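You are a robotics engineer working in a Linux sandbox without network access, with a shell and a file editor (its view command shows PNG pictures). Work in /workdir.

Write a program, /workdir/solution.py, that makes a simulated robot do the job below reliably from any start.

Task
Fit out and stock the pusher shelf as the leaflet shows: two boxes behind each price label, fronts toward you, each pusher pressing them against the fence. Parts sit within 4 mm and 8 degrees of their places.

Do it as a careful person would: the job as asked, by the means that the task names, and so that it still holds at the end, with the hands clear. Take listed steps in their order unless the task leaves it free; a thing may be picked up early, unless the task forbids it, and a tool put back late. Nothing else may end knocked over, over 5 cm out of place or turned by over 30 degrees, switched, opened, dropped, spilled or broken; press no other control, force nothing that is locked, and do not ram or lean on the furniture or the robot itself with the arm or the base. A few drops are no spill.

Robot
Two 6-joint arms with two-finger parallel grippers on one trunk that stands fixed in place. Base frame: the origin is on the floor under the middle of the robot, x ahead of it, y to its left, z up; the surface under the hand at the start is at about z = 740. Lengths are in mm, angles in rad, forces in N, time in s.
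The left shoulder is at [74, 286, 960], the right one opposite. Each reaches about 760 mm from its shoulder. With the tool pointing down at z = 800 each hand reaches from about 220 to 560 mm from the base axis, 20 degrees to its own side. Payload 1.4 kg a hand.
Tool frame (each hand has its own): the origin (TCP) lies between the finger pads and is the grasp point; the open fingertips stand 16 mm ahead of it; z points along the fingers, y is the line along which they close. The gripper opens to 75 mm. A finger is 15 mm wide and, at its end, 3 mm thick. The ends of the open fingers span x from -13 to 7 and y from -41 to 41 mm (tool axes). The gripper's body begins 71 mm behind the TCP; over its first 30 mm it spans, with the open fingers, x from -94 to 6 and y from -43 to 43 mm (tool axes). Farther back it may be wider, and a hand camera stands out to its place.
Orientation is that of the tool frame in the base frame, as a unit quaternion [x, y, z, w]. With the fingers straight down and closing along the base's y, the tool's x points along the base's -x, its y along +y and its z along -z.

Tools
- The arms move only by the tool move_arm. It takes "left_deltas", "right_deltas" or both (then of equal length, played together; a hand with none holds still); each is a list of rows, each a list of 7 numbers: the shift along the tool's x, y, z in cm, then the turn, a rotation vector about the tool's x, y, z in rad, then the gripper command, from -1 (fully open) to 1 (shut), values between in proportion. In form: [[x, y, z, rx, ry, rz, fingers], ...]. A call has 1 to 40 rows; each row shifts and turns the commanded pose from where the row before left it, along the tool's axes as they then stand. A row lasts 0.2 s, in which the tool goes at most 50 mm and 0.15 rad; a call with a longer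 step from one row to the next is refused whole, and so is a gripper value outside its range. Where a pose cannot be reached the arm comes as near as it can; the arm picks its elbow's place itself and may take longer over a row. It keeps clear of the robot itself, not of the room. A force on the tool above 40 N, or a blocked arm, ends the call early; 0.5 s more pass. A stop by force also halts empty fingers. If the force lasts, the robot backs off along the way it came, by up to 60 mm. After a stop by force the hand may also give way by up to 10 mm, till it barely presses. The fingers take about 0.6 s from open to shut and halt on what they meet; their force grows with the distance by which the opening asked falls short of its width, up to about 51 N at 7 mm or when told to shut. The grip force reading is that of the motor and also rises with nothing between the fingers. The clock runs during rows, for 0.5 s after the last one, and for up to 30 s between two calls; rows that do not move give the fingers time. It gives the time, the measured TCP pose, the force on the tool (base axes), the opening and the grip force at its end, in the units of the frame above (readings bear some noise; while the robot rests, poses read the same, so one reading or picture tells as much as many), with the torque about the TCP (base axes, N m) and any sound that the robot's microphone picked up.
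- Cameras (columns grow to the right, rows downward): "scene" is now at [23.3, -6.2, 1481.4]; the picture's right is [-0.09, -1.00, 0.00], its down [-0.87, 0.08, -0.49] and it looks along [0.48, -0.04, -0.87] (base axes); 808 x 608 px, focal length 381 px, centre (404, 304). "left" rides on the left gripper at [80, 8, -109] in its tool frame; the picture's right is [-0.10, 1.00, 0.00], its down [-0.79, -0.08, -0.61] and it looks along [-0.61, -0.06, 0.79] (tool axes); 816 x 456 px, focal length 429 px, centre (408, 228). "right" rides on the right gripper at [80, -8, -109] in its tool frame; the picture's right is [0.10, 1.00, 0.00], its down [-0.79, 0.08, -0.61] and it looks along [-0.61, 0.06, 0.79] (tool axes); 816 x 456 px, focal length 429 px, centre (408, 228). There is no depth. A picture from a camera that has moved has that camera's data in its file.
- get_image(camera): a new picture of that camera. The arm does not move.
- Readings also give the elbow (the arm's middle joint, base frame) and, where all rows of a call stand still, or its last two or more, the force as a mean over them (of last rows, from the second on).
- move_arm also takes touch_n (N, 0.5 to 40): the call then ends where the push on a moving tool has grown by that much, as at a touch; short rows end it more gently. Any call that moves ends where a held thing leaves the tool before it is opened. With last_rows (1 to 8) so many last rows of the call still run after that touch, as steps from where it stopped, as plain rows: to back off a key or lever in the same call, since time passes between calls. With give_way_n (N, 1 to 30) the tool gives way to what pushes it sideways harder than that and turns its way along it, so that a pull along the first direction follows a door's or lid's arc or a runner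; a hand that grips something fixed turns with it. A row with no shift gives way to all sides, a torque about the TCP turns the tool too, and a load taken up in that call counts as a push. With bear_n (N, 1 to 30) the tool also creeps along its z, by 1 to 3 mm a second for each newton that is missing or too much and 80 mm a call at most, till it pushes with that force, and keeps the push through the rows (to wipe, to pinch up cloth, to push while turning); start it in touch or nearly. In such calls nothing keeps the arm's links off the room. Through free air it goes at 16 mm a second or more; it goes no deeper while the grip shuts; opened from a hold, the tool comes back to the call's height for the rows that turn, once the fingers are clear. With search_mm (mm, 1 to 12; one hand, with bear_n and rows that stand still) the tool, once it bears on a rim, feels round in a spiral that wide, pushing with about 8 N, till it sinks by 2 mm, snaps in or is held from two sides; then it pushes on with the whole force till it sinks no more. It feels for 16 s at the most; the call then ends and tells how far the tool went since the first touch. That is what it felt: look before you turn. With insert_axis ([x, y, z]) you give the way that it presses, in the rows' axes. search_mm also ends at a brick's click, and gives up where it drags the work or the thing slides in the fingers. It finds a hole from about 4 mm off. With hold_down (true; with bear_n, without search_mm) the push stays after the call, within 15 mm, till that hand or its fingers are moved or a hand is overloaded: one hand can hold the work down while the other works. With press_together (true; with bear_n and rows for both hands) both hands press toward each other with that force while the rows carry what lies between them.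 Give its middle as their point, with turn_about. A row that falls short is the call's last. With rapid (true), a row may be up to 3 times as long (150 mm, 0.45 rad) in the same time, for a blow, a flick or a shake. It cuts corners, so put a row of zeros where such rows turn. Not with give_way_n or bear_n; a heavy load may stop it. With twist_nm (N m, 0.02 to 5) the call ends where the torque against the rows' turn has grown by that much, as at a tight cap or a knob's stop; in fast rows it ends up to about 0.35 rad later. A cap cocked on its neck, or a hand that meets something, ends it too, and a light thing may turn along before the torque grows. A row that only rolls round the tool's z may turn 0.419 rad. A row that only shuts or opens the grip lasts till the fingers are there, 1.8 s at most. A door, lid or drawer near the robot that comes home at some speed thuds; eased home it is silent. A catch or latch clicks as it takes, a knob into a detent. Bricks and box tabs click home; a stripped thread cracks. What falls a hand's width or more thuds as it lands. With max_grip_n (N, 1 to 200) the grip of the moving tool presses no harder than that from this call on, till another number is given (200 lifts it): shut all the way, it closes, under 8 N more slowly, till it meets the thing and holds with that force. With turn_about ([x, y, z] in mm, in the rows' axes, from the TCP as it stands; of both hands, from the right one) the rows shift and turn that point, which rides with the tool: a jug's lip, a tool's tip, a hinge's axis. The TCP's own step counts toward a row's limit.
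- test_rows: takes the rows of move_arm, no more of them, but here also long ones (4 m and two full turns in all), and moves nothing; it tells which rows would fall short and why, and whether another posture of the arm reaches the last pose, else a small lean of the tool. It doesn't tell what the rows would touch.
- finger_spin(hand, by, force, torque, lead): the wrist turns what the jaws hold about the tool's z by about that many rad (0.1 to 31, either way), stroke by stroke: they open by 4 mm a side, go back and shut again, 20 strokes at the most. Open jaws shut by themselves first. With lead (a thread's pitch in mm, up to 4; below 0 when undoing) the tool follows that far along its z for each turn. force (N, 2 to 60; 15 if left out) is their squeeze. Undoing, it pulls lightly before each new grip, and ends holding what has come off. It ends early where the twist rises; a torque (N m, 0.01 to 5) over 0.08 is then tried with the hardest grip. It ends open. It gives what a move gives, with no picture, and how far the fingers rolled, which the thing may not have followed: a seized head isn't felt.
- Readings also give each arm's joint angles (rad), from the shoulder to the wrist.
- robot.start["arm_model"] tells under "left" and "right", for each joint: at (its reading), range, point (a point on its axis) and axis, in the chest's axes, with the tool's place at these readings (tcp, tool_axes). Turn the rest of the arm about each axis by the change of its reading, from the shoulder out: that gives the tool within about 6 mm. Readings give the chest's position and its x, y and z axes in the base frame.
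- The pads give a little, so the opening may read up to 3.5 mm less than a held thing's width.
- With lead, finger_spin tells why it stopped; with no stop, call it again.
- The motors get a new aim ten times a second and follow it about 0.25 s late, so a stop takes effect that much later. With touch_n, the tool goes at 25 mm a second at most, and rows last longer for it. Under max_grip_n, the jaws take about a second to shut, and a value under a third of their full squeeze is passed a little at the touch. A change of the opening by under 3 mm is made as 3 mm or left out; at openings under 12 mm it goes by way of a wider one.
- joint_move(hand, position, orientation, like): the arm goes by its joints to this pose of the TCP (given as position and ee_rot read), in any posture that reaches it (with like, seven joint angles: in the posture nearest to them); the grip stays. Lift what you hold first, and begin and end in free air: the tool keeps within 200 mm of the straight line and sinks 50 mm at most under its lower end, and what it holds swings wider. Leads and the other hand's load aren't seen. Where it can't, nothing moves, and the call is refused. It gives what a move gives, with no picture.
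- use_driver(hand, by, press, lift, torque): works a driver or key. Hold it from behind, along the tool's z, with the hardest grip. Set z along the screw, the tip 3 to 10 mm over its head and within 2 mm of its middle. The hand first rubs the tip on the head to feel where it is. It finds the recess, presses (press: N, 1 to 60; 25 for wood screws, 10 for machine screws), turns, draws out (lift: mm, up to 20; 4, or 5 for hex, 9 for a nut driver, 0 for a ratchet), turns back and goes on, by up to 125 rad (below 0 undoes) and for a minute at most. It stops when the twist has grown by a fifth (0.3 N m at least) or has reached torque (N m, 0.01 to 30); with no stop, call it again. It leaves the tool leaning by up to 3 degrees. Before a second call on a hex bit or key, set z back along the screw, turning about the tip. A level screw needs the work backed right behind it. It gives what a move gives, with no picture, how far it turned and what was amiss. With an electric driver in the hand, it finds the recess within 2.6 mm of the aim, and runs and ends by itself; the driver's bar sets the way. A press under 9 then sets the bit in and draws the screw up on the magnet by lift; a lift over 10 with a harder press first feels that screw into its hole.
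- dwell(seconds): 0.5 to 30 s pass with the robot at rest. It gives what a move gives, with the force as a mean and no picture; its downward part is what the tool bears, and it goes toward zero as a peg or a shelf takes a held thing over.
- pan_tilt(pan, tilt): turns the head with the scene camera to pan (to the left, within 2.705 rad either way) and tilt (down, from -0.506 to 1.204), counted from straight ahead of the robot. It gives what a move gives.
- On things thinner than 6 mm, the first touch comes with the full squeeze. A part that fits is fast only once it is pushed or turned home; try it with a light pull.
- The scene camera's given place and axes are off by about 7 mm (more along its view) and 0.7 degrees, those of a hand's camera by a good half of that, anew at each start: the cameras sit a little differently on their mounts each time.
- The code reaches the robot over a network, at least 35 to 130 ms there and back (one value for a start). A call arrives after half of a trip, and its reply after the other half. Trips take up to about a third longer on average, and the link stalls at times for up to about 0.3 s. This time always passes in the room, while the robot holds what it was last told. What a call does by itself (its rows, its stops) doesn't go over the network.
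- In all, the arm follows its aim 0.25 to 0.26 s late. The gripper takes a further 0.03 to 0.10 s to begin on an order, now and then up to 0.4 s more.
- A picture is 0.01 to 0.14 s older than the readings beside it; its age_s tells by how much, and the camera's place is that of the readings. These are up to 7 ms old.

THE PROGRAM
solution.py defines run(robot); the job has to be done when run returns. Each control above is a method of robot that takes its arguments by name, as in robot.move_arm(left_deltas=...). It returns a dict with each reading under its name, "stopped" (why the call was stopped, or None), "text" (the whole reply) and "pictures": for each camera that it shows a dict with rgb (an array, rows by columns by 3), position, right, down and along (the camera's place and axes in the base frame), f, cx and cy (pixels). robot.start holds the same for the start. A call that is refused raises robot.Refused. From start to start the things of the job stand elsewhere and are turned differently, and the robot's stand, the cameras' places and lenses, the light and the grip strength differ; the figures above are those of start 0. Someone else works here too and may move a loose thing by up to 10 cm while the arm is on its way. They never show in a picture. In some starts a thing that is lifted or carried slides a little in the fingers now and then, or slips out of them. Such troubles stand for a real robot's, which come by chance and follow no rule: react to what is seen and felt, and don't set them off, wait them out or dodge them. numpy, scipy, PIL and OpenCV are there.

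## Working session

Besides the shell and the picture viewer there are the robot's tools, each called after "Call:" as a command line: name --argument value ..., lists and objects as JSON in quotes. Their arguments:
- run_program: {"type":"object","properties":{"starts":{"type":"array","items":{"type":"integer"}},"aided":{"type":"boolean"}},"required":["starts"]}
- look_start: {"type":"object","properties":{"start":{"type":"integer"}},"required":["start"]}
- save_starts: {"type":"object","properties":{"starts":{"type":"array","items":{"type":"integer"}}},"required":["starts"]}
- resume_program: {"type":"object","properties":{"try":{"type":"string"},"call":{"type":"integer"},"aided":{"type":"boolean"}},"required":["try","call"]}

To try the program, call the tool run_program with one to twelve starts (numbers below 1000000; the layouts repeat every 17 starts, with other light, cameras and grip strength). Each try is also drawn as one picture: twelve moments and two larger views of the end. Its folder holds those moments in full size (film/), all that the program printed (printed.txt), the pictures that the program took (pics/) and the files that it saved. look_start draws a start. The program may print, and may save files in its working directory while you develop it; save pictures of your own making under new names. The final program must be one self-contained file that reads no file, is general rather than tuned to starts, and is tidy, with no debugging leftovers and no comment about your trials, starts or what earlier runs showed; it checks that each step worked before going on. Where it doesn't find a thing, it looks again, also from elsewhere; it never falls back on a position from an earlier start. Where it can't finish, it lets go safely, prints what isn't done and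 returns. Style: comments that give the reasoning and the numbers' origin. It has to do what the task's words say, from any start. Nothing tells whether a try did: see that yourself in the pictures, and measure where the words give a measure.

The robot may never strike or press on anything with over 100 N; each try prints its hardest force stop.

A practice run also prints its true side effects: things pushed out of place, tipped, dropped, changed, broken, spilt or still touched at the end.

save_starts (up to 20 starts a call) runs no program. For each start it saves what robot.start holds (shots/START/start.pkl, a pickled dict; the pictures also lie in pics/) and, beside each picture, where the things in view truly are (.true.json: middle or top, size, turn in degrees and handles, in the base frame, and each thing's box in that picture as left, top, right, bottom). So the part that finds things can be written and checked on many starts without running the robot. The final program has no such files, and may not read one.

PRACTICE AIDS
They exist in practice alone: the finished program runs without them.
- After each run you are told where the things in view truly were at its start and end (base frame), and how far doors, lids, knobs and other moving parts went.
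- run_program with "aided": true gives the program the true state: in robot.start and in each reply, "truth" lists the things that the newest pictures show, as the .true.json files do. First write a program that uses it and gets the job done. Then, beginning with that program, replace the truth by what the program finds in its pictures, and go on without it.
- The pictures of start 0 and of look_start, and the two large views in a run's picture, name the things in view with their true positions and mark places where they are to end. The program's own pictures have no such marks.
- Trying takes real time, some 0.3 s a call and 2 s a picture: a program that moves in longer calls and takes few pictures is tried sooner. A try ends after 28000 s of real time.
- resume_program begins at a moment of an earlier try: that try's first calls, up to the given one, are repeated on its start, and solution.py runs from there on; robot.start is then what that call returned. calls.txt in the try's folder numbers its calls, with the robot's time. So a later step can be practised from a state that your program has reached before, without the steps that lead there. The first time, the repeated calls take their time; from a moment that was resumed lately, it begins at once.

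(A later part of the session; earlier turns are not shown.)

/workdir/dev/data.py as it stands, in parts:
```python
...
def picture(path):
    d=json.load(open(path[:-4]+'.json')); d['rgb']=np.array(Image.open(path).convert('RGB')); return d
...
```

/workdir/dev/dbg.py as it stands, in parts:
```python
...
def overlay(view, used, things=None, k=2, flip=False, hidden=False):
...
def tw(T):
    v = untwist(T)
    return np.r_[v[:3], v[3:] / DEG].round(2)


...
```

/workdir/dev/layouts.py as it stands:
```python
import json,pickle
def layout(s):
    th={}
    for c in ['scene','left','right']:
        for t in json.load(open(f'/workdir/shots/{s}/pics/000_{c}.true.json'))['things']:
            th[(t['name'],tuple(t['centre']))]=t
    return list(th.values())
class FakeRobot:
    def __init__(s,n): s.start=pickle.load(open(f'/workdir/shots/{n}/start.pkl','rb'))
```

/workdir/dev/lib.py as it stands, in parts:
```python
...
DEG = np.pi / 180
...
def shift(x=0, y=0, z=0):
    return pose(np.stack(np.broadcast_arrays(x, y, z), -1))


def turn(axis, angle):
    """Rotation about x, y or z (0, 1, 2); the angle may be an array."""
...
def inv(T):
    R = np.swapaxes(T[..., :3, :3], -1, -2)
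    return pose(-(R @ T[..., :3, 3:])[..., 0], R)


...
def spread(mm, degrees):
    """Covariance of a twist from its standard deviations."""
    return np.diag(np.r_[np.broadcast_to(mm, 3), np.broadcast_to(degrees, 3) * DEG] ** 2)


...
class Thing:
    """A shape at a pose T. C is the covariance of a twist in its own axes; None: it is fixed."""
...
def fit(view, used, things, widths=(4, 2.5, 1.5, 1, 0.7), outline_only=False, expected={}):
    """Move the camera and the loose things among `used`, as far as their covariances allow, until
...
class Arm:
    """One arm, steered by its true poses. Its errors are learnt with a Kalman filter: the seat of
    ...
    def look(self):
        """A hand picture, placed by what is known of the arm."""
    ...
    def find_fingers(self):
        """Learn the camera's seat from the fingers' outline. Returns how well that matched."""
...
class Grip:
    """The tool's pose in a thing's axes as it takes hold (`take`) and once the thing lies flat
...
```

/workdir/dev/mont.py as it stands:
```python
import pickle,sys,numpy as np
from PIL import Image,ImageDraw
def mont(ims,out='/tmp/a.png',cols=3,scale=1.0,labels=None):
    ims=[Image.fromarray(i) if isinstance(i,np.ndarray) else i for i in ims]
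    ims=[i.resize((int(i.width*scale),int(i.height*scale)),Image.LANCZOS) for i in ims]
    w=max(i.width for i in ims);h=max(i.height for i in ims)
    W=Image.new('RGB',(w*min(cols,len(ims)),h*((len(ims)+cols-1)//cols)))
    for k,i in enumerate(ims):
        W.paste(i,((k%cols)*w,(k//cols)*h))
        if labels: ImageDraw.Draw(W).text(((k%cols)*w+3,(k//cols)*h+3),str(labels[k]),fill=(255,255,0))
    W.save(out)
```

```bash
cd /workdir; cat src/f_finding.py
```

```text
# ------------------------------------------------------------------ finding things

KIT = {"strip": 1, "rose": 2, "tea": 2, "plaster": 2, "fence": 1, "divider": 4}    # plainest first
FOUND = 0.38                                    # real things rate 0.42 to 0.8, clutter up to 0.36

# Logarithms of red and of blue over green, measured against the table's colour.
TINTS = {"grey": (0, 0), "shelf": (-0.055, 0.08), "fence": (-0.07, 0.02), "pusher": (0.66, -0.9),
         "rose": (0.19, 0.1), "tea": (-0.155, -0.21), "plaster": (-0.13, 0.17), "strip": (-0.7, -0.88)}


def tint(rgb):
    log = np.log(np.maximum(rgb, 3))
    return log[..., [0, 2]] - log[..., 1:2]


@functools.cache
def edge_samples(kind):
    """Points on a shape's edges, with the edge's direction and the normals of the two faces that
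    meet there. Short edges get more than their share, since they tell where a long thing ends."""
    rows = []
    for solid in SHAPES[kind].solids:
        part = Shape([solid])
        for a, b in part.corners[part.edges]:
            faces = part.planes[np.abs(part.planes @ np.c_[np.r_[a, 1], np.r_[b, 1]]).max(1) < 1e-3, :3]
            count = int(np.sqrt(np.linalg.norm(b - a)) / 1.6)
            rows += [(a + (b - a) * (k + 0.5) / count, b - a, *faces[:2]) for k in range(count)]
    return tuple(np.array(column, np.float32) for column in zip(*rows))


class Finder:
    """Searches a picture for things that stand on the table."""

    def __init__(self, view):
        self.view, self.field = view, view.edge_field(0.8)
        self.grid = np.indices(view.size).T.reshape(-1, 2)
        x, y, _ = view.on_level(self.grid, TABLE).T
        ahead = (np.abs(x - 480) < 220) & (np.abs(y) < 500) & ~view.hidden.ravel()     # mostly table
        tints = tint(cv2.GaussianBlur(view.image, (0, 0), 0.8))
        tints -= np.median(tints.reshape(-1, 2)[ahead], 0)
        nearest = np.argmin([((tints - np.float32(t)) ** 2).sum(-1) for t in TINTS.values()], 0)
        self.tinted = {kind: (nearest == k) & ~view.hidden for k, kind in enumerate(TINTS)}
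        self.tinted["divider"] = self.tinted["leaflet"] = nearest <= 2

    def lookup(self, image, uv):
        u, v = np.moveaxis((uv + 0.5).astype(int).clip(0, self.view.size - 1), -1, 0)
        return image[v, u]

    def colour_share(self, kind, poses, taken):
        """How much of a thing has its colour at each pose. Dividers are as grey as the table; for
        them the table beside the foot is looked at too, which rules out the table's edge and legs."""
        across, up = {"fence": ([0], [0.6]), "divider": ([-2.5, 0, 2.5], [0, 1])}.get(kind, ([-0.6, 0.6], [1]))
        points = block(np.linspace(-0.9, 0.9, 7), across, up) * SHAPES[kind].high
        uv = self.view.pixels(put_all(poses, points))
        return self.lookup(self.tinted[kind] | (taken & (kind == "divider")), uv).mean(1)

    def edge_share(self, kind, poses, taken):
        """How well a thing's edges show at each pose, leaving out the pixels already taken."""
        X, along, *faces = edge_samples(kind)
        M = (inv(self.view.T) @ poses).astype(np.float32)
        P, along = put_all(M, X), along @ np.swapaxes(M[:, :3, :3], 1, 2)
        eye = inv(M)[:, :3, 3]
        facing = np.maximum(*(eye @ n.T - (n * X).sum(1) for n in faces)) > 0
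        flat = P[..., :2] / np.maximum(P[..., 2:], 1)
        uv, tangent = self.view.centre + self.view.f * flat, along[..., :2] - flat * along[..., 2:]
        strength = -(self.lookup(self.field, uv) * doubled(tangent)).sum(-1) / ((tangent ** 2).sum(-1) + 1)
        counted = facing & ~self.lookup(taken, uv)
        return (strength * counted).sum(1) / np.maximum(counted.sum(1), 0.7 * facing.sum(1))

    def proposals(self, kind, taken, inside):
        """Poses at which an edge in the picture is the middle of one of the thing's top edges."""
        shape = SHAPES[kind]
        near = cv2.dilate(self.tinted[kind].astype(np.uint8), np.ones((5, 5))) > 0
        at = self.grid[((np.linalg.norm(self.field, axis=2) > 0.3) & near & ~taken).ravel()]
        angle = np.arctan2(*self.lookup(self.field, at).T[::-1]) / 2
        a, b = (self.view.on_level(at + k * np.c_[-np.sin(angle), np.cos(angle)], TABLE + shape.high[2])
                for k in (0, 1))
        lines = standing(a[:, 0], a[:, 1], np.arctan2(*(b - a).T[1::-1]) % np.pi - np.pi)[inside(a)]
        sides = shape.corners[shape.corners[:, 2] == shape.high[2], 1]
        offsets = (sides.min(), sides.max()) if np.ptp(sides) > 5 else [sides.mean()]
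        return np.vstack([lines @ turn(2, k * 3.5 / shape.high[0]) @ shift(y=-offset)
                          for k in range(-3, 4) for offset in offsets])

    def search(self, kind, known, inside):
        """The rating of the best place for one more thing of this kind, and the thing there.
        `inside` tells at which points it may stand."""
        view, tips = self.view, np.outer([-1, 1], [SHAPES[kind].high[0], 0, 0])
        taken = view.hidden | view.cover(solids_of(known), 1)
        poses = self.proposals(kind, taken, inside)
        colours = self.colour_share(kind, poses, taken)
        poses, colours = poses[colours > 0.4], colours[colours > 0.4]
        scores = colours ** 2 * np.concatenate([self.edge_share(kind, part, taken)
                                                for part in np.array_split(poses, len(poses) // 3000 + 1)])
        best, camera = (0.0, None), (view.T, view.C)
        for _ in range(min(len(poses), 6)):
            thing = Thing(kind, poses[scores.argmax()], spread((6, 3, 0), (0, 0, 3)))
            scores[np.abs(put_all(poses, tips) - put(thing.T, tips)).max((1, 2)) < 9] = -1
            match = fit(view, [thing], known + [thing], (2, 1.2, 0.7))[0][0]
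            view.T, view.C = camera
            edges, colour = (share(kind, thing.T[None], taken)[0] for share in (self.edge_share, self.colour_share))
            best = max(best, (np.sqrt(max(match * edges * colour, 0)), thing), key=lambda found: found[0])
        return best

    def shelf(self):
        """The shelf, from its three orange pushers, or None."""
        _, _, stats, centres = cv2.connectedComponentsWithStats(
            cv2.morphologyEx(self.tinted["pusher"].astype(np.uint8), cv2.MORPH_OPEN, np.ones((5, 5))))
        points = self.view.on_level(centres[1:][np.argsort(-stats[1:, cv2.CC_STAT_AREA])[:12]], TABLE + 58)
        ys = np.array(list(LANES.values()))
        for left, middle, right in itertools.permutations(points, 3):
            T = standing(*middle[:2], np.arctan2(*(left - right)[1::-1]) - np.pi / 2) @ shift(-PUSHER_X, -ys[1])
            if np.abs(put(T, block([PUSHER_X], ys, [58])) - [left, middle, right]).max() < 12:
                shelf = Thing("shelf", T)
                if locate(self.view, shelf, [shelf], 12, 3)[0] > 0.45:
                    return Thing("shelf", shelf.T)
        return None

    def pusher_travel(self, rest):
        """How far back a pusher stands from its pose at rest, or None if it is hidden. Seen from
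        the front, the top of its plate is the last orange along its track."""
        travels = np.arange(-10, PUSHER_LOCK + 20)
        tops = put_all(rest @ shift(travels), block([0], (-10, 0, 10), [SHAPES["pusher"].high[2]]))
        orange = self.lookup(self.tinted["pusher"], self.view.pixels(tops)).mean(1) > 0.5
        return float(np.clip(travels[orange].max() - 3, 0, PUSHER_LOCK)) if orange.sum() > 1 else None


def facing(view, thing, things):
    """1 if the thing's front is where its pose has it, -1 if opposite, 0 if this picture can't tell."""
    def shown(points):
        points = put(thing.T, points)
        uv = view.pixels(points)
        seen = view.shows(uv) & (view.cast(uv, things)[0] > put(inv(view.T), points)[:, 2] - 2)
        return view.colours(uv), seen

    if thing.kind == "strip":
        # Three white labels lie on its green front, one before each lane.
        eye = put(inv(thing.T), view.T[:3, 3])
        side = np.sign(eye[1])
        x = side * (np.array(list(LANES.values()))[:, None] + np.linspace(-16, 16, 9)).ravel()
        (label, a), (green, b) = (shown(block(x + d, [side * thing.shape.high[1]], (10, 14, 18))) for d in (0, side * 50))
        if abs(eye[1]) < 0.33 * np.linalg.norm(eye) or (a & b).sum() < 20:
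            return 0
        whiter = (tint(label) - tint(green))[a & b, 1].mean()
        return -side if whiter > 0.3 else side if whiter < 0.1 else 0
    # The name on a box's lid is printed 3.5 mm behind the middle, in letters 7 to 10 mm high.
    x = np.linspace(-0.65, 0.65, 40) * thing.shape.high[0]
    (back, a), (front, b) = (shown(block(x, s * np.arange(2.5, 8), [thing.shape.high[2]])) for s in (1, -1))
    if (a & b).sum() < 60:
        return 0
    darker = np.log(front[a & b].mean() / back[a & b].mean())
    return np.sign(darker) if abs(darker) > 0.06 else 0


class World:
    """What is known of the things on the table."""

    def __init__(self, finder):
        self.shelf = finder.shelf()
        check(self.shelf, "the shelf is not in sight")
        self.pushers, self.parts = {lane: Thing("pusher", self.pusher_at(lane, 0)) for lane in LANES}, []
        rating, self.leaflet = finder.search("leaflet", [self.shelf], lambda p: self.within(p, 250, 550, 300))
        check(rating > FOUND, "the leaflet is not in sight")
        self.ground = put(self.shelf.T, self.shelf.shape.corners)[:, :2]    # points known to lie on the table

    @property
    def things(self):
        return [self.shelf, self.leaflet, *self.pushers.values(), *self.parts]

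    def solids(self, without=None):
        return STAND + solids_of(t for t in self.things if t is not without)

    def within(self, points, near, far, aside):
        x, y, _ = put(inv(self.shelf.T), points).T
        return (near < x) & (x < far) & (np.abs(y) < aside)

    def travel(self, lane):
        """How far a lane's pusher stands back from its rest."""
        return (inv(self.shelf.T) @ self.pushers[lane].T)[0, 3] - PUSHER_X

    def pusher_at(self, lane, travel):
        return self.shelf.T @ shift(PUSHER_X + travel, LANES[lane])

    def missing(self):
        return list((collections.Counter(KIT) - collections.Counter(t.kind for t in self.parts)).elements())

    def refine(self, view, used, before={}):
        """Fit the camera and these things together. Returns each thing's match and number of points."""
        before = {t: before.get(t, t.T) for t in used}
        for t in used:
            t.C = (None if t is self.shelf else spread((1.5, 0.3, 0), 0) if t.kind == "pusher" else
                   spread(1, (1.5, 0.3, 0.5)) if t.home else spread((4, 4, 0), (0, 0, 2)))
        found = dict(zip(used, zip(*fit(view, used, self.things, expected=before))))
        for t, (match, count) in found.items():
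            if t.kind == "pusher" or match < 0.4 or count < 30:
                t.T = before[t]
        return found

    def find_missing(self, finder, earlier):
        """Search for the parts that are not accounted for. One that stands where one of the
        `earlier` ones stood keeps what was known of its front."""
        for kind in self.missing():
            rating, thing = finder.search(kind, self.things, lambda p: self.within(p, -260, 320, 640))
            note("   found", kind, rating)
            if rating > FOUND:
                for old in earlier:
                    if old.kind == kind and np.linalg.norm((old.T - thing.T)[:3, 3]) < 15:
                        thing.T = thing.T @ turn(2, np.pi * (old.T[:3, 0] @ thing.T[:3, 0] < 0))
                        thing.front_known = old.front_known
                self.parts.append(thing)
        self.refine(finder.view, self.things)
        for thing in self.parts:
            if not thing.front_known:
                self.check_front(finder.view, thing)

    def check_front(self, view, thing):
        """Turn a thing's pose round if its print shows it to be wrong. Returns whether it was."""
        sign = facing(view, thing, self.things) if thing.kind in PRINTED else 1
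        thing.front_known |= sign != 0
        if sign < 0:
            thing.T = thing.T @ turn(2, np.pi)
        return sign < 0

    def survey(self, finder):
        """Bring everything up to date from a picture of the head camera."""
        earlier, self.parts = [t for t in self.parts if not t.home], [t for t in self.parts if t.home]
        aim_camera(finder.view, [self.shelf, self.leaflet], self.things + earlier, 12, [0], 2)
        for lane, pusher in self.pushers.items():
            travel = finder.pusher_travel(self.pusher_at(lane, 0))
            if travel is not None:
                pusher.T = self.pusher_at(lane, PUSHER_LOCK if travel > PUSHER_LOCK - 8 else travel * (travel > 8))
        self.find_missing(finder, earlier)
        feet = [put(t.T, t.shape.corners)[:, :2] for t in self.parts]
        self.ground = np.vstack([self.ground] + feet)
        self.ground = self.ground[ConvexHull(self.ground).vertices]
```

```bash
cd /workdir; cat src/g_job.py; cat dev/log.py dev/dbg.py
```

```text
# ------------------------------------------------------------------ handling

PARK = np.array([-0.85, -0.2, 1.8, 1.2, np.pi / 2, 0])      # out of the head camera's view of the table

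# How things go in: the height of the rim above their seat, 1 if their ends go inside the rim and
# -1 if over it, and the pitch (degrees) that keeps one end above the rim while the other enters.
SEATS = {"divider": (12, 1, 5.5), "fence": (12, 1, 2.8), "strip": (17, -1, 2.8),
         "rose": (54, 1, 7), "tea": (54, 1, 7), "plaster": (54, 1, 10)}
MASS = {"divider": 0.06, "fence": 0.1, "strip": 0.06, "rose": 0.1, "tea": 0.1, "plaster": 0.05}


class Worker:
    """The two arms at work in the world. One moves at a time; the other is parked."""

    def __init__(self, robot):
        self.robot, self.world = robot, None
        self.arms = [Arm(robot, name) for name in SIDE]

    # ---- getting about

    def travel(self, arm, q):
        points = hand_points(round(arm.opening))
        if arm.held:
            points = np.vstack([points, put(arm.grip, own_points(arm.held.kind))])
        way = route(arm, q, points, Relief(self.world.solids(without=arm.held)))
        check(way, "no clear way for the hand")
        stopped = arm.swing(*way)
        check(not stopped, stopped)

    def park(self, arms):
        for arm in arms:
            if np.abs(arm.q - PARK).max() > 0.15:
                self.travel(arm, PARK)

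    def go(self, arm, T):
        self.park(other for other in self.arms if other is not arm)
        self.travel(arm, arm.joints_for(T))

    def glide(self, arm, *poses, step=15):
        stopped = arm.move(*poses, step=step)
        check(not stopped, stopped)

    # ---- looking with the hand

    def sight(self, arm, wanted=None):
        """Take a hand picture and learn from it. Returns each thing's match and number of points."""
        world, view = self.world, arm.look()
        used = [t for t in world.things if t is not arm.held and t is not world.leaflet]
        if np.sqrt(np.diag(view.C))[3:].max() > DEG:
            aim_camera(view, used, world.things, 75, np.arange(-9, 10, 3))
        before = {t: t.T for t in used}
        if wanted:
            locate(view, wanted, world.things, 9, 4)
        view.found = world.refine(view, used, before)
        match, counts = np.array(list(view.found.values())).T
        if counts.sum() > 80 and match @ counts / counts.sum() > 0.33:
            arm.learn(view)
        if arm.held:
            arm.held.T = arm.T @ arm.grip
        return view

    def lookouts(self, arm, target, distances):
        """Tool poses, well above everything, from which the hand's camera sees the target."""
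        T = looks_at(arm, target, distances)
        return T[Relief(self.world.solids()).gap(T, hand_points(75)[::3], WIDE) > 60]

    def inspect(self, thing):
        """Look at a thing from its side until its print tells where its front is."""
        middle = put(thing.T, thing.shape.high * [0, 0, 0.5])
        arm = self.arms[int(middle[1] < 0)]
        T = self.lookouts(arm, middle, (260, 330))
        eyes = put(inv(thing.T), (T @ arm.mount)[:, :3, 3])
        order = np.argsort(np.abs(np.abs(eyes[:, 1]) / np.linalg.norm(eyes, axis=1) - 0.6) + np.abs(eyes[:, 0]) / 1000)
        for k in order[:30:10]:
            self.go(arm, T[k])
            self.world.check_front(self.sight(arm, thing), thing)
            if thing.front_known:
                return
        raise Trouble(f"the front of the {thing.kind} can't be told")

    def calibrate(self, arm):
        """Look at the shelf from five postures, each as unlike the earlier ones as can be."""
        T = self.lookouts(arm, put(self.world.shelf.T, np.array([40, 60 * arm.side, 20])), (280, 340))
        q = arm.joints_for(T)
        novelty, seen = -np.linalg.norm(q - np.median(q, 0), axis=1), []
        for k in range(5):
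            seen.append(novelty.argmax())
            novelty = np.linalg.norm(q[:, None] - q[seen], axis=2).min(1)
            self.go(arm, T[seen[-1]])
            if k == 0:
                arm.find_fingers()
            self.sight(arm)

    # ---- taking and leaving

    def take(self, arm, thing, grip, opening):
        arm.open_to(opening)
        for k, rise in enumerate((2 * RISE, RISE)):
            above, lean = hover(arm, thing.T @ grip.take, rise)
            if np.isfinite(lean):
                self.go(arm, above)
                view = self.sight(arm, thing)
                check(view.found[thing][0] > 0.3, f"the {thing.kind} is not where it was")
                check(not self.world.check_front(view, thing), f"the {thing.kind} faces the other way")
        T = thing.T @ grip.take
        arm.settle(hover(arm, T, RISE)[0], 2, 1, 2)
        self.glide(arm, T)
        arm.settle(T)
        check(arm.miss(T)[0] < 5, "the fingers met something")
        arm.open_to(0)
        arm.play(arm.still(2))
        check(-3.5 < arm.opening - grip.width < 2.5 + grip.span - grip.width, "the fingers missed")
        # The pads centre the thing and turn it flat; in their own plane it stays where it was.
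        slip = untwist(inv(T) @ arm.T) * [1, 0, 1, 0, 1, 0]
        arm.held, arm.grip, arm.load = thing, inv(grip.T @ twist(slip)), MASS[thing.kind]
        self.glide(arm, hover(arm, arm.T, RISE)[0])

    def let_go(self, arm, grip, rise):
        arm.relax()
        arm.held, arm.load = None, 0.0
        arm.open_to(grip.release)
        self.glide(arm, hover(arm, arm.T, rise)[0], step=10)

    def set_down(self, arm, grip, stop):
        thing = arm.held
        T = stop.T @ inv(arm.grip)
        self.go(arm, hover(arm, T, RISE)[0])
        self.sight(arm)
        self.glide(arm, shift(z=6) @ T)
        arm.settle(shift(z=6) @ T, 1.5, 0.5, 2)
        self.glide(arm, shift(z=-6) @ T, step=4)
        thing.T = standing(*thing.T[:2, 3], yaw_of(thing.T))
        self.let_go(arm, grip, RISE)

    def insert(self, arm, stop):
        """Put the held thing in as a person would: one end first, pecking about until it drops
        below the rim; then along to the seat's end, which lines up the other end; then level."""
        thing, hand, goal = arm.held, inv(arm.grip), stop.T
        rim, inward, pitch = SEATS[thing.kind]
        boxed = thing.kind in LANES

        def at(end, along, aside, up, pitch=pitch):
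            tip = end * thing.shape.high[0]
            return (shift(z=up) @ goal @ shift(tip + along * end * inward, aside)
                    @ turn(1, end * pitch * DEG) @ shift(-tip) @ hand)

        def ends():
            """Where the leading and the trailing end are: along, aside and up from their seats."""
            tips = np.outer([end, -end], [thing.shape.high[0], 0, 0])
            off = put(thing.T, tips) - put(goal, tips)
            return np.c_[(off @ goal[:3, :2]) * [end * inward, 1], off[:, 2]]

        # The end on the camera's side is nearest to the wrist's axes and wanders least.
        end = max((-1, 1), key=lambda e: min(arm.room(at(e, -5, 0, rim + 4)), 0.12) + 0.01 * e * hand[0, 0])
        self.go(arm, hover(arm, goal @ hand, stop.rise)[0])
        self.sight(arm)
        pecks = [(-5, 0), (-9, 0)] if boxed else [(-5, a) for a in (0, 1.3, -1.3, 2.6, -2.6, 3.9, -3.9)]
        for along, aside in pecks:
            self.glide(arm, at(end, along, aside, rim + 4), step=12)
            arm.settle(at(end, along, aside, rim + 4), 0.6, 0.2, 2)
            self.glide(arm, at(end, along, aside, rim - 11), step=5)
            note("peck", along, aside, ends().ravel())
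            if ends()[0, 2] < rim - 6.5:
                break
            arm.relax()
        else:
            raise Trouble(f"the {thing.kind} did not find its way in")
        aside = ends()[0, 1]
        self.glide(arm, at(end, 6, aside, rim - 11), step=4)
        note("slid", ends().ravel())
        along = ends()[0, 0]
        if boxed:
            # A lane is 5 mm wider than its box, so the box need not rub on the divider.
            arm.relax()
            along, aside = along - 2, 0
            self.glide(arm, at(end, along, aside, rim - 16, 0), step=3)
            note("levelled", ends().ravel())
        self.glide(arm, at(end, along, aside, -2, 0), step=8 if boxed else 2)
        note("down", ends().ravel())
        if ends()[:, 2].max() > 3:
            self.glide(arm, shift(z=-8) @ arm.T, step=3)
            note("pushed", ends().ravel())
        check(ends()[:, 2].max() < 5, f"the {thing.kind} did not go all the way down")

    def carry(self, kind, goals, home):
        """Bring a loose thing of this kind to one of the goals, or at least a stage nearer."""
        world = self.world
        middle = world.shelf.T[:3, 3] * [0.4, 1, 1]
        for thing in sorted((t for t in world.parts if t.kind == kind and not t.home),
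                            key=lambda t: np.linalg.norm(t.T[:3, 3] - middle)):
            if not thing.front_known:
                self.inspect(thing)
            planner = Planner(self.arms, thing, world.solids(without=thing), world.ground)
            if leg := planner.first_leg(goals):
                break
        else:
            raise Trouble(f"no {kind} within reach")
        arm, grip, stop = leg
        note("leg", arm.name, kind, show(thing.T), show(grip.T), grip.slant, "goal" if stop in goals else "relay", show(stop.T))
        self.take(arm, thing, grip, planner.opening(arm, grip)[0])
        if stop not in goals:
            return self.set_down(arm, grip, stop)
        self.insert(arm, stop)
        self.let_go(arm, grip, RISE)
        thing.T = standing(*thing.T[:2, 3], yaw_of(stop.T), TABLE + DECK) if kind in LANES else stop.T
        thing.home = home
        note("placed", self.sight(arm, thing).found[thing], tw(inv(stop.T) @ thing.T))

    def shove(self, lane, distance, overrun):
        """Move a pusher by this distance with shut fingers. The soft arm has to be sent beyond the
        mark to get there, and springs on by up to `overrun` when the pusher gives."""
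        world, pusher = self.world, self.world.pushers[lane]
        plan = Planner(self.arms, pusher, world.solids(without=pusher), world.ground).shove(distance + overrun)
        check(plan, "the pusher is out of reach")
        arm, start, end = plan
        along = world.shelf.T[:3, 0] * np.sign(distance)
        mark = pose(-along * abs(overrun)) @ end
        arm.open_to(0)
        self.go(arm, hover(arm, start, 35)[0])
        self.sight(arm)
        self.glide(arm, start)
        arm.settle(start, 1.5, 1, 2)
        for _ in range(4):
            self.glide(arm, mark, step=12)
            note("shove", arm.name, tw(inv(pose(mark[:3, 3])) @ pose(arm.T[:3, 3]))[:3], arm.force)
            if (mark - arm.T)[:3, 3] @ along < 2:
                break
        if distance > 0:
            arm.relax()
        pusher.T = world.pusher_at(lane, PUSHER_LOCK if distance > 0 else stocked_travel(lane))
        if distance < 0:
            for k, box in enumerate(t for t in world.parts if t.home and t.kind == lane):
                box.T = world.shelf.T @ standing(FENCE_FACE + (2 * k + 1) * box.shape.high[1], LANES[lane], -np.pi / 2, DECK)
        self.glide(arm, pose(-12 * along) @ arm.T, hover(arm, pose(-12 * along) @ arm.T, 35)[0])


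def stocked_travel(lane):
    """How far back two boxes that stand against the fence hold their pusher."""
    return FENCE_FACE + 4 * SHAPES[lane].high[1] - SHAPES["pusher"].low[0] - PUSHER_X


# ------------------------------------------------------------------ the job

class Job(Worker):

    def filled(self, home):
        return any(t.home == home for t in self.world.parts)

    def stock(self, lane, home):
        world = self.world
        backs = [put(inv(world.shelf.T) @ t.T, t.shape.corners)[:, 0].max()
                 for t in world.parts if t.home and t.kind == lane]
        self.carry(lane, lane_goals(world.shelf, lane, max(backs, default=FENCE_FACE)), home)

    def steps_left(self):
        """The leaflet's steps that are not done yet, in order: their names, and what does them."""
        world, steps = self.world, {}
        seats = [(f"divider {k + 1}", "divider", y) for k, y in enumerate(POCKET_YS)]
        for name, kind, y in seats + [("fence", "fence", 0), ("price strip", "strip", 0)]:
            if not self.filled(name):
                steps[name] = functools.partial(self.carry, kind, seat_goals(world.shelf, kind, y), name)
        rows = [(f"{row} {lane} box", lane) for row in ("front", "back") for lane in ("plaster", "rose", "tea")]
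        rows = [(name, lane) for name, lane in rows if not self.filled(name)]
        for lane in LANES:
            rest = PUSHER_LOCK - world.travel(lane)
            if rest > 6 and any(lane == row[1] for row in rows):
                steps[f"lock the {lane} pusher"] = functools.partial(self.shove, lane, rest + 2, 4)
        for name, lane in rows:
            steps[name] = functools.partial(self.stock, lane, name)
        for lane in LANES:
            if world.travel(lane) > stocked_travel(lane) + 4 or any(lane == row[1] for row in rows):
                steps[f"release the {lane} pusher"] = functools.partial(self.shove, lane, -10, -25)
        return steps

    def survey(self):
        self.park(self.arms)
        view = View(self.robot.get_image(camera="scene")["pictures"]["scene"])
        view.hidden = view.cover(STAND[:1] + [s for arm in self.arms for s in arm.solids()], 3)
        finder = Finder(view)
        self.world = self.world or World(finder)
        self.world.survey(finder)
        return view

    def work(self):
        for arm in self.arms:
            arm.swing(PARK)
        self.robot.pan_tilt(pan=0, tilt=1.0)
        self.survey()
        for arm in self.arms:
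            self.calibrate(arm)
        tries = collections.Counter()
        while True:
            self.survey()
            steps = self.steps_left()
            if not steps:
                return
            name = next(iter(steps))
            tries[name] += 1
            check(tries[name] <= 6, f"too many tries at: {name}")
            note("STEP", name)
            try:
                steps[name]()
            except Trouble as trouble:
                print(f"{name}: {trouble}")
                self.recover()

    def recover(self):
        for arm in self.arms:
            if arm.held:
                raise Trouble("holding")
            if np.abs(arm.q - PARK).max() > 0.15:
                arm.open_to(max(arm.opening + 10, 20))
                arm.move(hover(arm, arm.T, RISE)[0])


def run(robot):
    job = Job(robot)
    try:
        job.work()
    except Trouble as trouble:
        print(f"Stopped ({trouble}). Not done: {', '.join(job.steps_left())}.")

# ---- logging for practice runs
LOG = open("log.txt", "w", buffering=1)
def note(*a):
    if a[0] == "   found" and a[2] > 0.47: return
    print(f"[{SPY.calls} {SPY.clock:.0f}]", *[np.round(x, 2) if isinstance(x, (float, np.ndarray)) else x for x in a], file=LOG)

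class Spy:
    """Counts calls and keeps the last truth."""
    def __init__(s, robot):
        s.robot, s.start, s.Refused = robot, robot.start, robot.Refused
        s.calls, s.clock, s.truth, s.frame = 0, 0, robot.start.get("truth"), None
    def __getattr__(s, name):
        def call(**k):
            r = getattr(s.robot, name)(**k)
            s.calls += 1; s.clock = r.get("clock", s.clock)
            if name == "get_image": s.truth = r.get("truth")
            said = [l for l in r["text"].split("\n") if l and not l.startswith(("left_", "right_", "chest", "head", "clock", "left joints", "right joints"))]
            if name != "get_image" and (said or r["stopped"]): note("   SAID", r["stopped"], said)
            return r
        return call

def true_of(thing, beyond=0):
    c = [t for t in SPY.truth or [] if KINDS.get(t["name"]) == thing.kind]
    if not c: return None
    T = SPY.frame @ thing.T
    mid = put(T, (thing.shape.low + thing.shape.high) / 2)
    t = min(c, key=lambda t: np.linalg.norm(np.array(t["centre"]) - mid))
    yaw = t["yaw"] + (90 if thing.kind == "divider" else 0) - yaw_of(T) / DEG
    yaw = (yaw + 180) % 360 - 180 if thing.kind in PRINTED and thing.front_known else (yaw + 90) % 180 - 90
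    tilt = np.degrees(np.arccos(min(1, T[2, 2]))); d = (np.array(t['centre']) - mid) @ T[:3, :3]
    if max(np.abs(d).max(), abs(yaw)) < beyond: return None
    return f"true-est {d.round(1)} dyaw {yaw:.1f} tilt {t['tilt']} (est {tilt:.0f})"

def keep(view, world, flip):
    Image.fromarray(overlay(view, world.things, k=1, flip=flip)).save(f"o{SPY.calls:04d}.jpg", quality=88)

_sight = Worker.sight
def sight(self, arm, wanted=None):
    x0 = arm.T
    view = _sight(self, arm, wanted)
    t = wanted or arm.held
    note("  look", arm.name[0], " ".join(f"{k.kind[:2]}{m:.2f}/{c}" for k, (m, c) in view.found.items() if c > 15), "corr", tw(inv(x0) @ arm.T), true_of(t) if t else "", f"w={arm.opening}")
    keep(view, self.world, True)
    return view
Worker.sight = sight

_survey = Job.survey
def survey(self):
    view = _survey(self)
    w = self.world
    if SPY.truth:
        if SPY.frame is None:
            # rigid map from my world frame to the true one, from the parts
            A = np.array([t.T[:2, 3] for t in w.parts]); tr = true_things(SPY.truth)
            B = np.array([min((u for u in tr if u.kind == t.kind), key=lambda u: np.linalg.norm(u.T[:2, 3] - t.T[:2, 3])).T[:2, 3] for t in w.parts])
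            a, b = A - A.mean(0), B - B.mean(0); yaw = np.arctan2((a[:, 0] * b[:, 1] - a[:, 1] * b[:, 0]).sum(), (a * b).sum())
            S = shift(*B.mean(0)) @ turn(2, yaw) @ shift(*-A.mean(0)) @ w.shelf.T
            S = standing(round((S[0, 3] - 6) / 50) * 50 + 6, round(S[1, 3] / 50) * 50, 0)
            SPY.frame = S @ inv(w.shelf.T); note("shelf", show(w.shelf.T), show(S))
        for t in SPY.truth:
            if t.get("tilt", 0) > 3 and t["name"] != "leaflet": note("TILTED", t)
        for t in w.parts:
            s = true_of(t, 4)
            if s: note("  OFF", t.kind, t.home, s)
    note("survey: pushers", [round(w.travel(k), 1) for k in LANES], "missing", w.missing())
    keep(view, w, False)
    return view
Job.survey = survey

_run = run
def run(robot):
    global SPY
    SPY = Spy(robot); t0 = time.time()
    try:
        _run(SPY)
    finally:
        print("real", round(time.time() - t0), "cpu", round(time.process_time()), "calls", SPY.calls)


# ================================================================== development aids
import pickle, time
from PIL import Image
np.set_printoptions(precision=2, suppress=True, linewidth=200)
KINDS = {"shelf divider": "divider", "front fence": "fence", "price strip": "strip", "rose soap box": "rose",
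         "tea soap box": "tea", "plaster box": "plaster"}

def overlay(view, used, things=None, k=2, flip=False, hidden=False):
    rgb = view.rgb.copy()
    if hidden:
        rgb[view.hidden] //= 2
    im = cv2.resize(rgb, None, fx=k, fy=k, interpolation=cv2.INTER_CUBIC)
    for t in used:
        uv = view.edges(t, things or used, 4)[2]
        for u, v in uv:
            cv2.circle(im, (int(round(((u + .5) * k - .5) * 16)), int(round(((v + .5) * k - .5) * 16))), 10, (255, 0, 0), -1, cv2.LINE_AA, 4)
    return im[::-1, ::-1].copy() if flip else im

def true_things(truth):
    out = []
    for t in truth:
        if t["name"] in KINDS:
            kind = KINDS[t["name"]]
            yaw = (t["yaw"] + (90 if kind == "divider" else 0)) * DEG
            out.append(Thing(kind, standing(*t["centre"][:2], yaw, t["foot_top_z"][0])))
    return out

def true_shelf(truth):
    for t in truth:
        for name, y in zip(("left pusher", "middle pusher", "right pusher"), (100, -26, -126)):
            if t["name"] == name:
                return standing(t["centre"][0] - t["now"], t["centre"][1] - y, 0)

def show(T):
    return np.r_[T[:3, 3], Rotation.from_matrix(T[:3, :3]).as_euler("xyz", degrees=True)].round(1)

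def tw(T):
    v = untwist(T)
    return np.r_[v[:3], v[3:] / DEG].round(2)


def true_leaflet(truth, shelf):
    for t in truth:
        if t["name"] == "leaflet":
            return Thing("leaflet", standing(*t["centre"][:2], t["yaw"] * DEG))
    return Thing("leaflet", shelf.T @ standing(315, 0, -np.pi / 2, 0))
```

```bash
cd /workdir; cat runs/016_start17/log.txt; ls runs/016_start17 runs/016_start17/pics | head -80; sed -n 50,105p runs/016_start17/calls.txt | cut -c1-200; cat dev/data.py dev/pics.sh
```

```text
[4 7]    found tea 0.46
[4 7] shelf [457.7 -38.9 740.    0.    0.    0.1] [456. -50. 740.   0.   0.   0.]
[4 7] survey: pushers [np.float64(-0.0), np.float64(-0.0), np.float64(0.0)] missing []
[7 21]   look l sh0.63/915 pu0.60/127 pu0.65/84 st0.73/165 fe0.54/285 di0.71/40 corr [ 7.17 10.89 -4.85 -0.09 -0.6   0.24]  w=75.0
[9 27]   look l sh0.45/773 pu0.60/115 pu0.61/76 ro0.43/103 ro0.57/30 te0.52/105 te0.61/94 fe0.32/226 corr [-1.43  0.3   0.59  0.06 -0.56 -0.  ]  w=75.0
[11 30]   look l sh0.59/706 pu0.66/78 ro0.53/135 ro0.44/30 fe0.34/147 corr [-1.11 -2.54  0.23 -0.07 -0.15  0.03]  w=75.0
[13 36]   look l sh0.71/749 pu0.53/166 pu0.54/126 pu0.57/96 st0.75/118 ro0.65/77 ro0.76/18 te0.63/28 fe0.56/251 di0.70/57 di0.81/16 di0.70/20 di0.66/62 corr [ 0.21 -1.54  0.25 -0.09 -0.13  0.03]  w=75.0
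[15 39]   look l sh0.60/1015 pu0.56/178 pu0.65/87 ro0.41/33 fe0.57/270 di0.86/21 di0.77/32 di0.73/71 corr [ 0.8  -2.43  0.08 -0.01 -0.08 -0.01]  w=75.0
[19 49]   look r sh0.57/1165 pu0.53/64 pu0.49/104 pu0.72/46 st0.70/59 ro0.54/43 te0.46/82 pl0.56/46 fe0.51/290 corr [-10.78   3.45  -3.39   1.14  -0.13   0.13]  w=75.0
[21 56]   look r sh0.53/812 pu0.61/93 pu0.54/99 st0.72/144 fe0.64/157 di0.48/101 corr [-1.29  0.47  2.33  0.29 -0.26  0.19]  w=75.0
[23 63]   look r sh0.59/775 pu0.55/106 pu0.51/153 pu0.43/244 st0.31/115 ro0.56/86 ro0.53/71 te0.64/47 te0.49/60 pl0.70/22 pl0.71/25 fe0.24/354 di0.37/36 corr [-1.66  0.65 -0.3   0.23 -0.54  0.22]  w=75.0
[25 70]   look r sh0.48/710 pu0.24/164 pu0.50/141 st0.57/183 fe0.41/228 di0.62/103 corr [-1.07 -0.54 -1.17  0.05 -0.09  0.14]  w=75.0
[27 78]   look r sh0.57/974 pu0.43/49 pu0.47/133 pu0.49/149 st0.69/154 ro0.75/19 fe0.29/309 di0.60/111 di0.65/110 corr [-0.02  0.16  0.48 -0.04 -0.05  0.06]  w=75.0
[29 85]    found tea 0.44
[29 85] survey: pushers [np.float64(-0.0), np.float64(-0.0), np.float64(0.0)] missing []
[29 85] STEP divider 1
[29 85] leg right divider [ 362.1 -342.4  740.    -0.    -0.  -169.7] [  0.   0.  49. 180.   0.  -0.] 0 relay [ 346.1 -238.8  740.     0.     0.   -90. ]
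[32 97]   look r sh0.66/725 pu0.56/112 pu0.56/121 st0.65/82 fe0.42/253 di0.65/155 di0.63/213 di0.60/263 di0.50/178 corr [-2.03  0.6  -0.48 -0.   -0.16  0.04] true-est [-0.8  0.2  0. ] dyaw 0.0 tilt 0 (est 0) w=29.4
[34 99]   look r sh0.64/478 pu0.50/88 pu0.53/136 st0.50/137 fe0.38/236 di0.54/208 di0.50/195 di0.54/263 di0.48/143 corr [-0.42  0.07 -0.07 -0.02 -0.03  0.  ] true-est [-1.2  0.2  0. ] dyaw 0.1 tilt 0 (est 0) w=29.4
[45 113]   look r sh0.55/789 pu0.52/109 pu0.54/177 st0.54/107 fe0.30/137 di0.63/178 corr [ 0.45  0.89 -0.16 -0.03 -0.    0.02] true-est [-1.7  1.2  0.4] dyaw -0.4 tilt 1 (est 1) w=2.2
[54 126]    found tea 0.45
[54 126] survey: pushers [np.float64(-0.0), np.float64(-0.0), np.float64(0.0)] missing []
[54 126] STEP divider 1
[54 126] leg left divider [ 350.1 -236.7  740.    -0.     0.   -89.8] [  0.   0.  49. 180.  40. 180.] 0 goal [531.3 124.3 750.    0.    0.    0.1]
[57 144]   look l st0.81/27 di0.77/59 di0.61/58 di0.76/213 di0.81/62 corr [-1.24  0.39 -0.42 -0.06 -0.19  0.04] true-est [ 0.9 -0.1  0. ] dyaw 0.4 tilt 0 (est 0) w=29.4
[59 146]   look l st0.75/115 fe0.58/17 di0.74/32 di0.69/220 di0.72/126 di0.73/196 corr [-0.86  0.22 -0.66 -0.09 -0.03  0.11] true-est [ 1.5 -0.4 -0. ] dyaw 0.2 tilt 0 (est 0) w=29.4
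[66 157]   look l sh0.65/423 pu0.44/20 ro0.53/54 te0.45/169 corr [ 0.17 -0.42  0.05 -0.01 -0.06  0.07] true-est [ -0.7  -0.4 -13.2] dyaw 0.1 tilt 7 (est 1) w=2.2
[70 162] peck -5 0 [-15.    -3.53  10.38 -13.5   -2.43  32.4 ]
[75 166] peck -5 1.3 [-3.86  2.73  9.19 -3.11  2.28 24.73]
[80 170] peck -5 -1.3 [-5.56  1.46  9.43 -4.79  1.52 25.31]
[85 175] peck -5 2.6 [-7.45  1.28  8.84 -6.56  1.48 25.86]
[90 180] peck -5 -2.6 [-7.24 -1.39  8.94 -6.32 -0.91 26.21]
[95 184] peck -5 3.9 [-8.48  2.68  8.71 -7.51  2.42 26.38]
[100 188] peck -5 -3.9 [-7.7  -1.52  8.77 -6.76 -1.56 26.2 ]
runs/016_start17:
calls.txt
film
film.png
log.txt
o0004.jpg
o0007.jpg
o0009.jpg
o0011.jpg
o0013.jpg
o0015.jpg
o0019.jpg
o0021.jpg
o0023.jpg
o0025.jpg
o0027.jpg
o0029.jpg
o0032.jpg
o0034.jpg
o0045.jpg
o0054.jpg
o0057.jpg
o0059.jpg
o0066.jpg
pics
printed.txt
solution.py

runs/016_start17/pics:
000_left.json
000_left.png
000_right.json
000_right.png
000_scene.json
000_scene.png
005_scene.json
005_scene.png
008_left.json
008_left.png
009_left.json
009_left.png
012_left.json
012_left.png
014_left.json
014_left.png
017_left.json
017_left.png
019_left.json
019_left.png
023_right.json
023_right.png
024_right.json
024_right.png
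027_right.json
027_right.png
030_right.json
030_right.png
033_right.json
033_right.png
036_right.json
036_right.png
039_scene.json
039_scene.png
043_right.json
043_right.png
045_right.json
045_right.png
059_right.json
059_right.png
070_scene.json
070_scene.png
074_left.json
074_left.png
077_left.json
077_left.png
085_left.json
085_left.png
50 118.0 s move_arm
51 119.2 s move_arm
52 120.8 s move_arm
53 125.5 s move_arm
54 125.6 s get_image
55 137.5 s move_arm
56 143.9 s move_arm
57 144.0 s get_image
58 145.7 s move_arm
59 145.8 s get_image
60 147.2 s move_arm
61 148.6 s move_arm
62 149.8 s move_arm
63 150.8 s move_arm
64 152.0 s move_arm
65 156.9 s move_arm
66 157.0 s get_image
67 158.3 s move_arm
68 159.1 s move_arm
69 159.9 s move_arm
70 161.5 s move_arm
71 162.5 s move_arm
72 163.3 s move_arm
73 164.0 s move_arm
74 164.8 s move_arm
75 166.1 s move_arm
76 166.9 s move_arm
77 167.6 s move_arm
78 168.4 s move_arm
79 169.3 s move_arm
80 170.5 s move_arm
81 171.3 s move_arm
82 172.1 s move_arm
83 172.8 s move_arm
84 173.6 s move_arm
85 175.0 s move_arm
86 175.8 s move_arm
87 176.6 s move_arm
88 177.4 s move_arm
89 178.2 s move_arm
90 179.5 s move_arm
91 180.3 s move_arm
92 181.1 s move_arm
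93 181.9 s move_arm
94 182.8 s move_arm
95 184.0 s move_arm
96 184.8 s move_arm
97 185.6 s move_arm
98 186.3 s move_arm
99 187.1 s move_arm
100 188.5 s move_arm
101 189.3 s move_arm
import sys,pickle,glob,json,re
sys.path.insert(0,'/workdir/dev')
exec(open('/workdir/dev/lib.py').read()+open('/workdir/dev/dbg.py').read())
from layouts import *
from mont import mont
SH={0:(456,-50),1:(506,100),2:(406,50),3:(456,-50),4:(456,0),5:(506,50),6:(456,-100),7:(506,0),8:(406,-50),9:(406,0),10:(506,-100),11:(506,50),12:(406,0),13:(356,-50),14:(456,100),15:(406,50),16:(506,0)}
def note(*a): pass
def picture(path):
    d=json.load(open(path[:-4]+'.json')); d['rgb']=np.array(Image.open(path).convert('RGB')); return d
def sets():
    for d in sorted(glob.glob('/workdir/runs/*')):
        if int(d.split('/')[-1][:3])<12: continue
        f=sorted(glob.glob(d+'/pics/*_scene.png'))
        if len(f)>1:
            s=int(d.split('start')[1]); yield s,d,picture(f[1])
def truth_world(s):
    tr=layout(s%17); shelf=Thing('shelf',standing(*SH[s%17],0))
    return shelf,[Thing('pusher',shelf.T@shift(PUSHER_X,y)) for y in LANES.values()],true_things(tr)
#!/bin/bash
# pics.sh [run dir or ''] glob [cols] [scale]
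d=${1:-$(ls -d /workdir/runs/* | tail -1)}
cd $d; python3 -c "
import sys,glob;sys.path.insert(0,'/workdir/dev')
from mont import mont
from PIL import Image
f=sorted(sum((glob.glob(g) for g in '$2'.split()),[]));mont([Image.open(x).convert('RGB') for x in f],cols=${3:-2},scale=${4:-1},labels=f)"
```

```bash
cd /workdir; dev/pics.sh runs/016_start17 'o0045.jpg o0059.jpg o0066.jpg' 1 1
```

```text
(no output)
```

View /tmp/a.png

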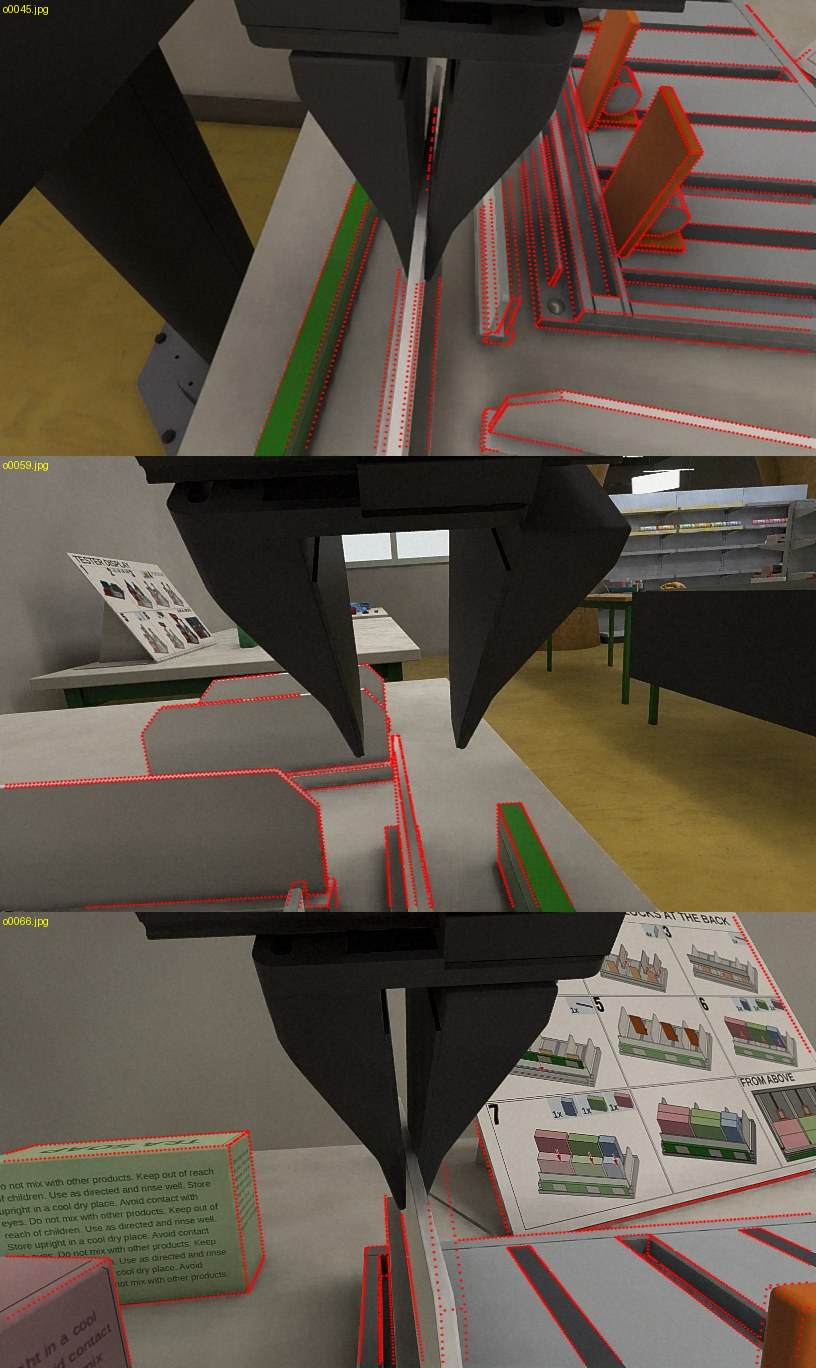

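```bash
cd /workdir; cat > dev/inhand0.py <<'EOF'
exec(open('/workdir/dev/data.py').read())
d='/workdir/runs/016_start17/pics/'
class R:
    def __init__(s):
        s.start=pickle.load(open('/workdir/shots/0/start.pkl','rb'))
    def get_image(s,camera): return {'pictures':{camera:picture(d+s.next)}}
r=R()
def held_fit(arm,view,kind,grip):
    view.T=arm.camera_seat
    res=[]
    for up in (0,-6,-12,-18):
        for pitch in (-12,-6,0,6,12):
            view.T,view.C=arm.camera_seat,spread(0.15,0.1)
            t=Thing(kind,grip@shift(z=49+up)@turn(1,pitch*DEG)@shift(z=-49),spread((4,0.3,8),(0.3,6,0.3)))
            m,c=fit(view,[t],[t],(3,2,1.2,0.7),expected={t:grip})
            res.append((m[0],c[0],tw(inv(grip)@t.T),t))
    res.sort(key=lambda r:-r[0])
    return res
ims=[]
for name,f0,f1,g in (('left','008_left.png','085_left.png',Grip('divider',2,2.9,0,49,40)),('right','023_right.png','059_right.png',Grip('divider',2,2.9,0,49,0))):
    arm=Arm(r,name); r.next=f0; print(arm.find_fingers(), arm.x[18:])
    arm.opening=2.2; r.next=f1; view=arm.look()
    res=held_fit(arm,view,'divider',inv(g.T))
    for x in res[:6]: print(round(x[0],2),x[1],x[2])
    ims.append(Image.fromarray(overlay(view,[res[0][3]],k=2,flip=True)[300:,500:1150]))
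mont(ims,cols=2)
EOF
OMP_NUM_THREADS=1 python3 dev/inhand0.py
```

```text
0.6922867570066242 [ 0.44  4.41  7.76  0.    0.01 -0.01]
0.82 145 [ -3.     0.07 -11.43  -0.13   5.09   0.05]
0.82 145 [ -3.04   0.07 -11.33  -0.14   5.15   0.05]
0.81 146 [ -3.15   0.07 -11.42  -0.14   5.15   0.05]
0.81 146 [ -3.14   0.07 -11.42  -0.14   5.15   0.05]
0.81 144 [ -3.16   0.07 -11.22  -0.16   5.42   0.04]
0.81 146 [ -3.15   0.07 -11.42  -0.14   5.15   0.05]
0.6643552848668037 [ 2.8  -0.88  4.74  0.01  0.   -0.  ]
0.71 128 [-0.02 -0.05 -2.43  0.18 -1.99 -0.06]
0.71 128 [-0.02 -0.05 -2.44  0.18 -2.01 -0.06]
0.71 128 [-0.02 -0.05 -2.44  0.18 -2.   -0.06]
0.71 126 [-0.02 -0.05 -2.34  0.18 -1.87 -0.07]
0.71 126 [-0.02 -0.05 -2.33  0.18 -1.86 -0.07]
0.71 126 [-0.02 -0.05 -2.33  0.18 -1.87 -0.07]
```

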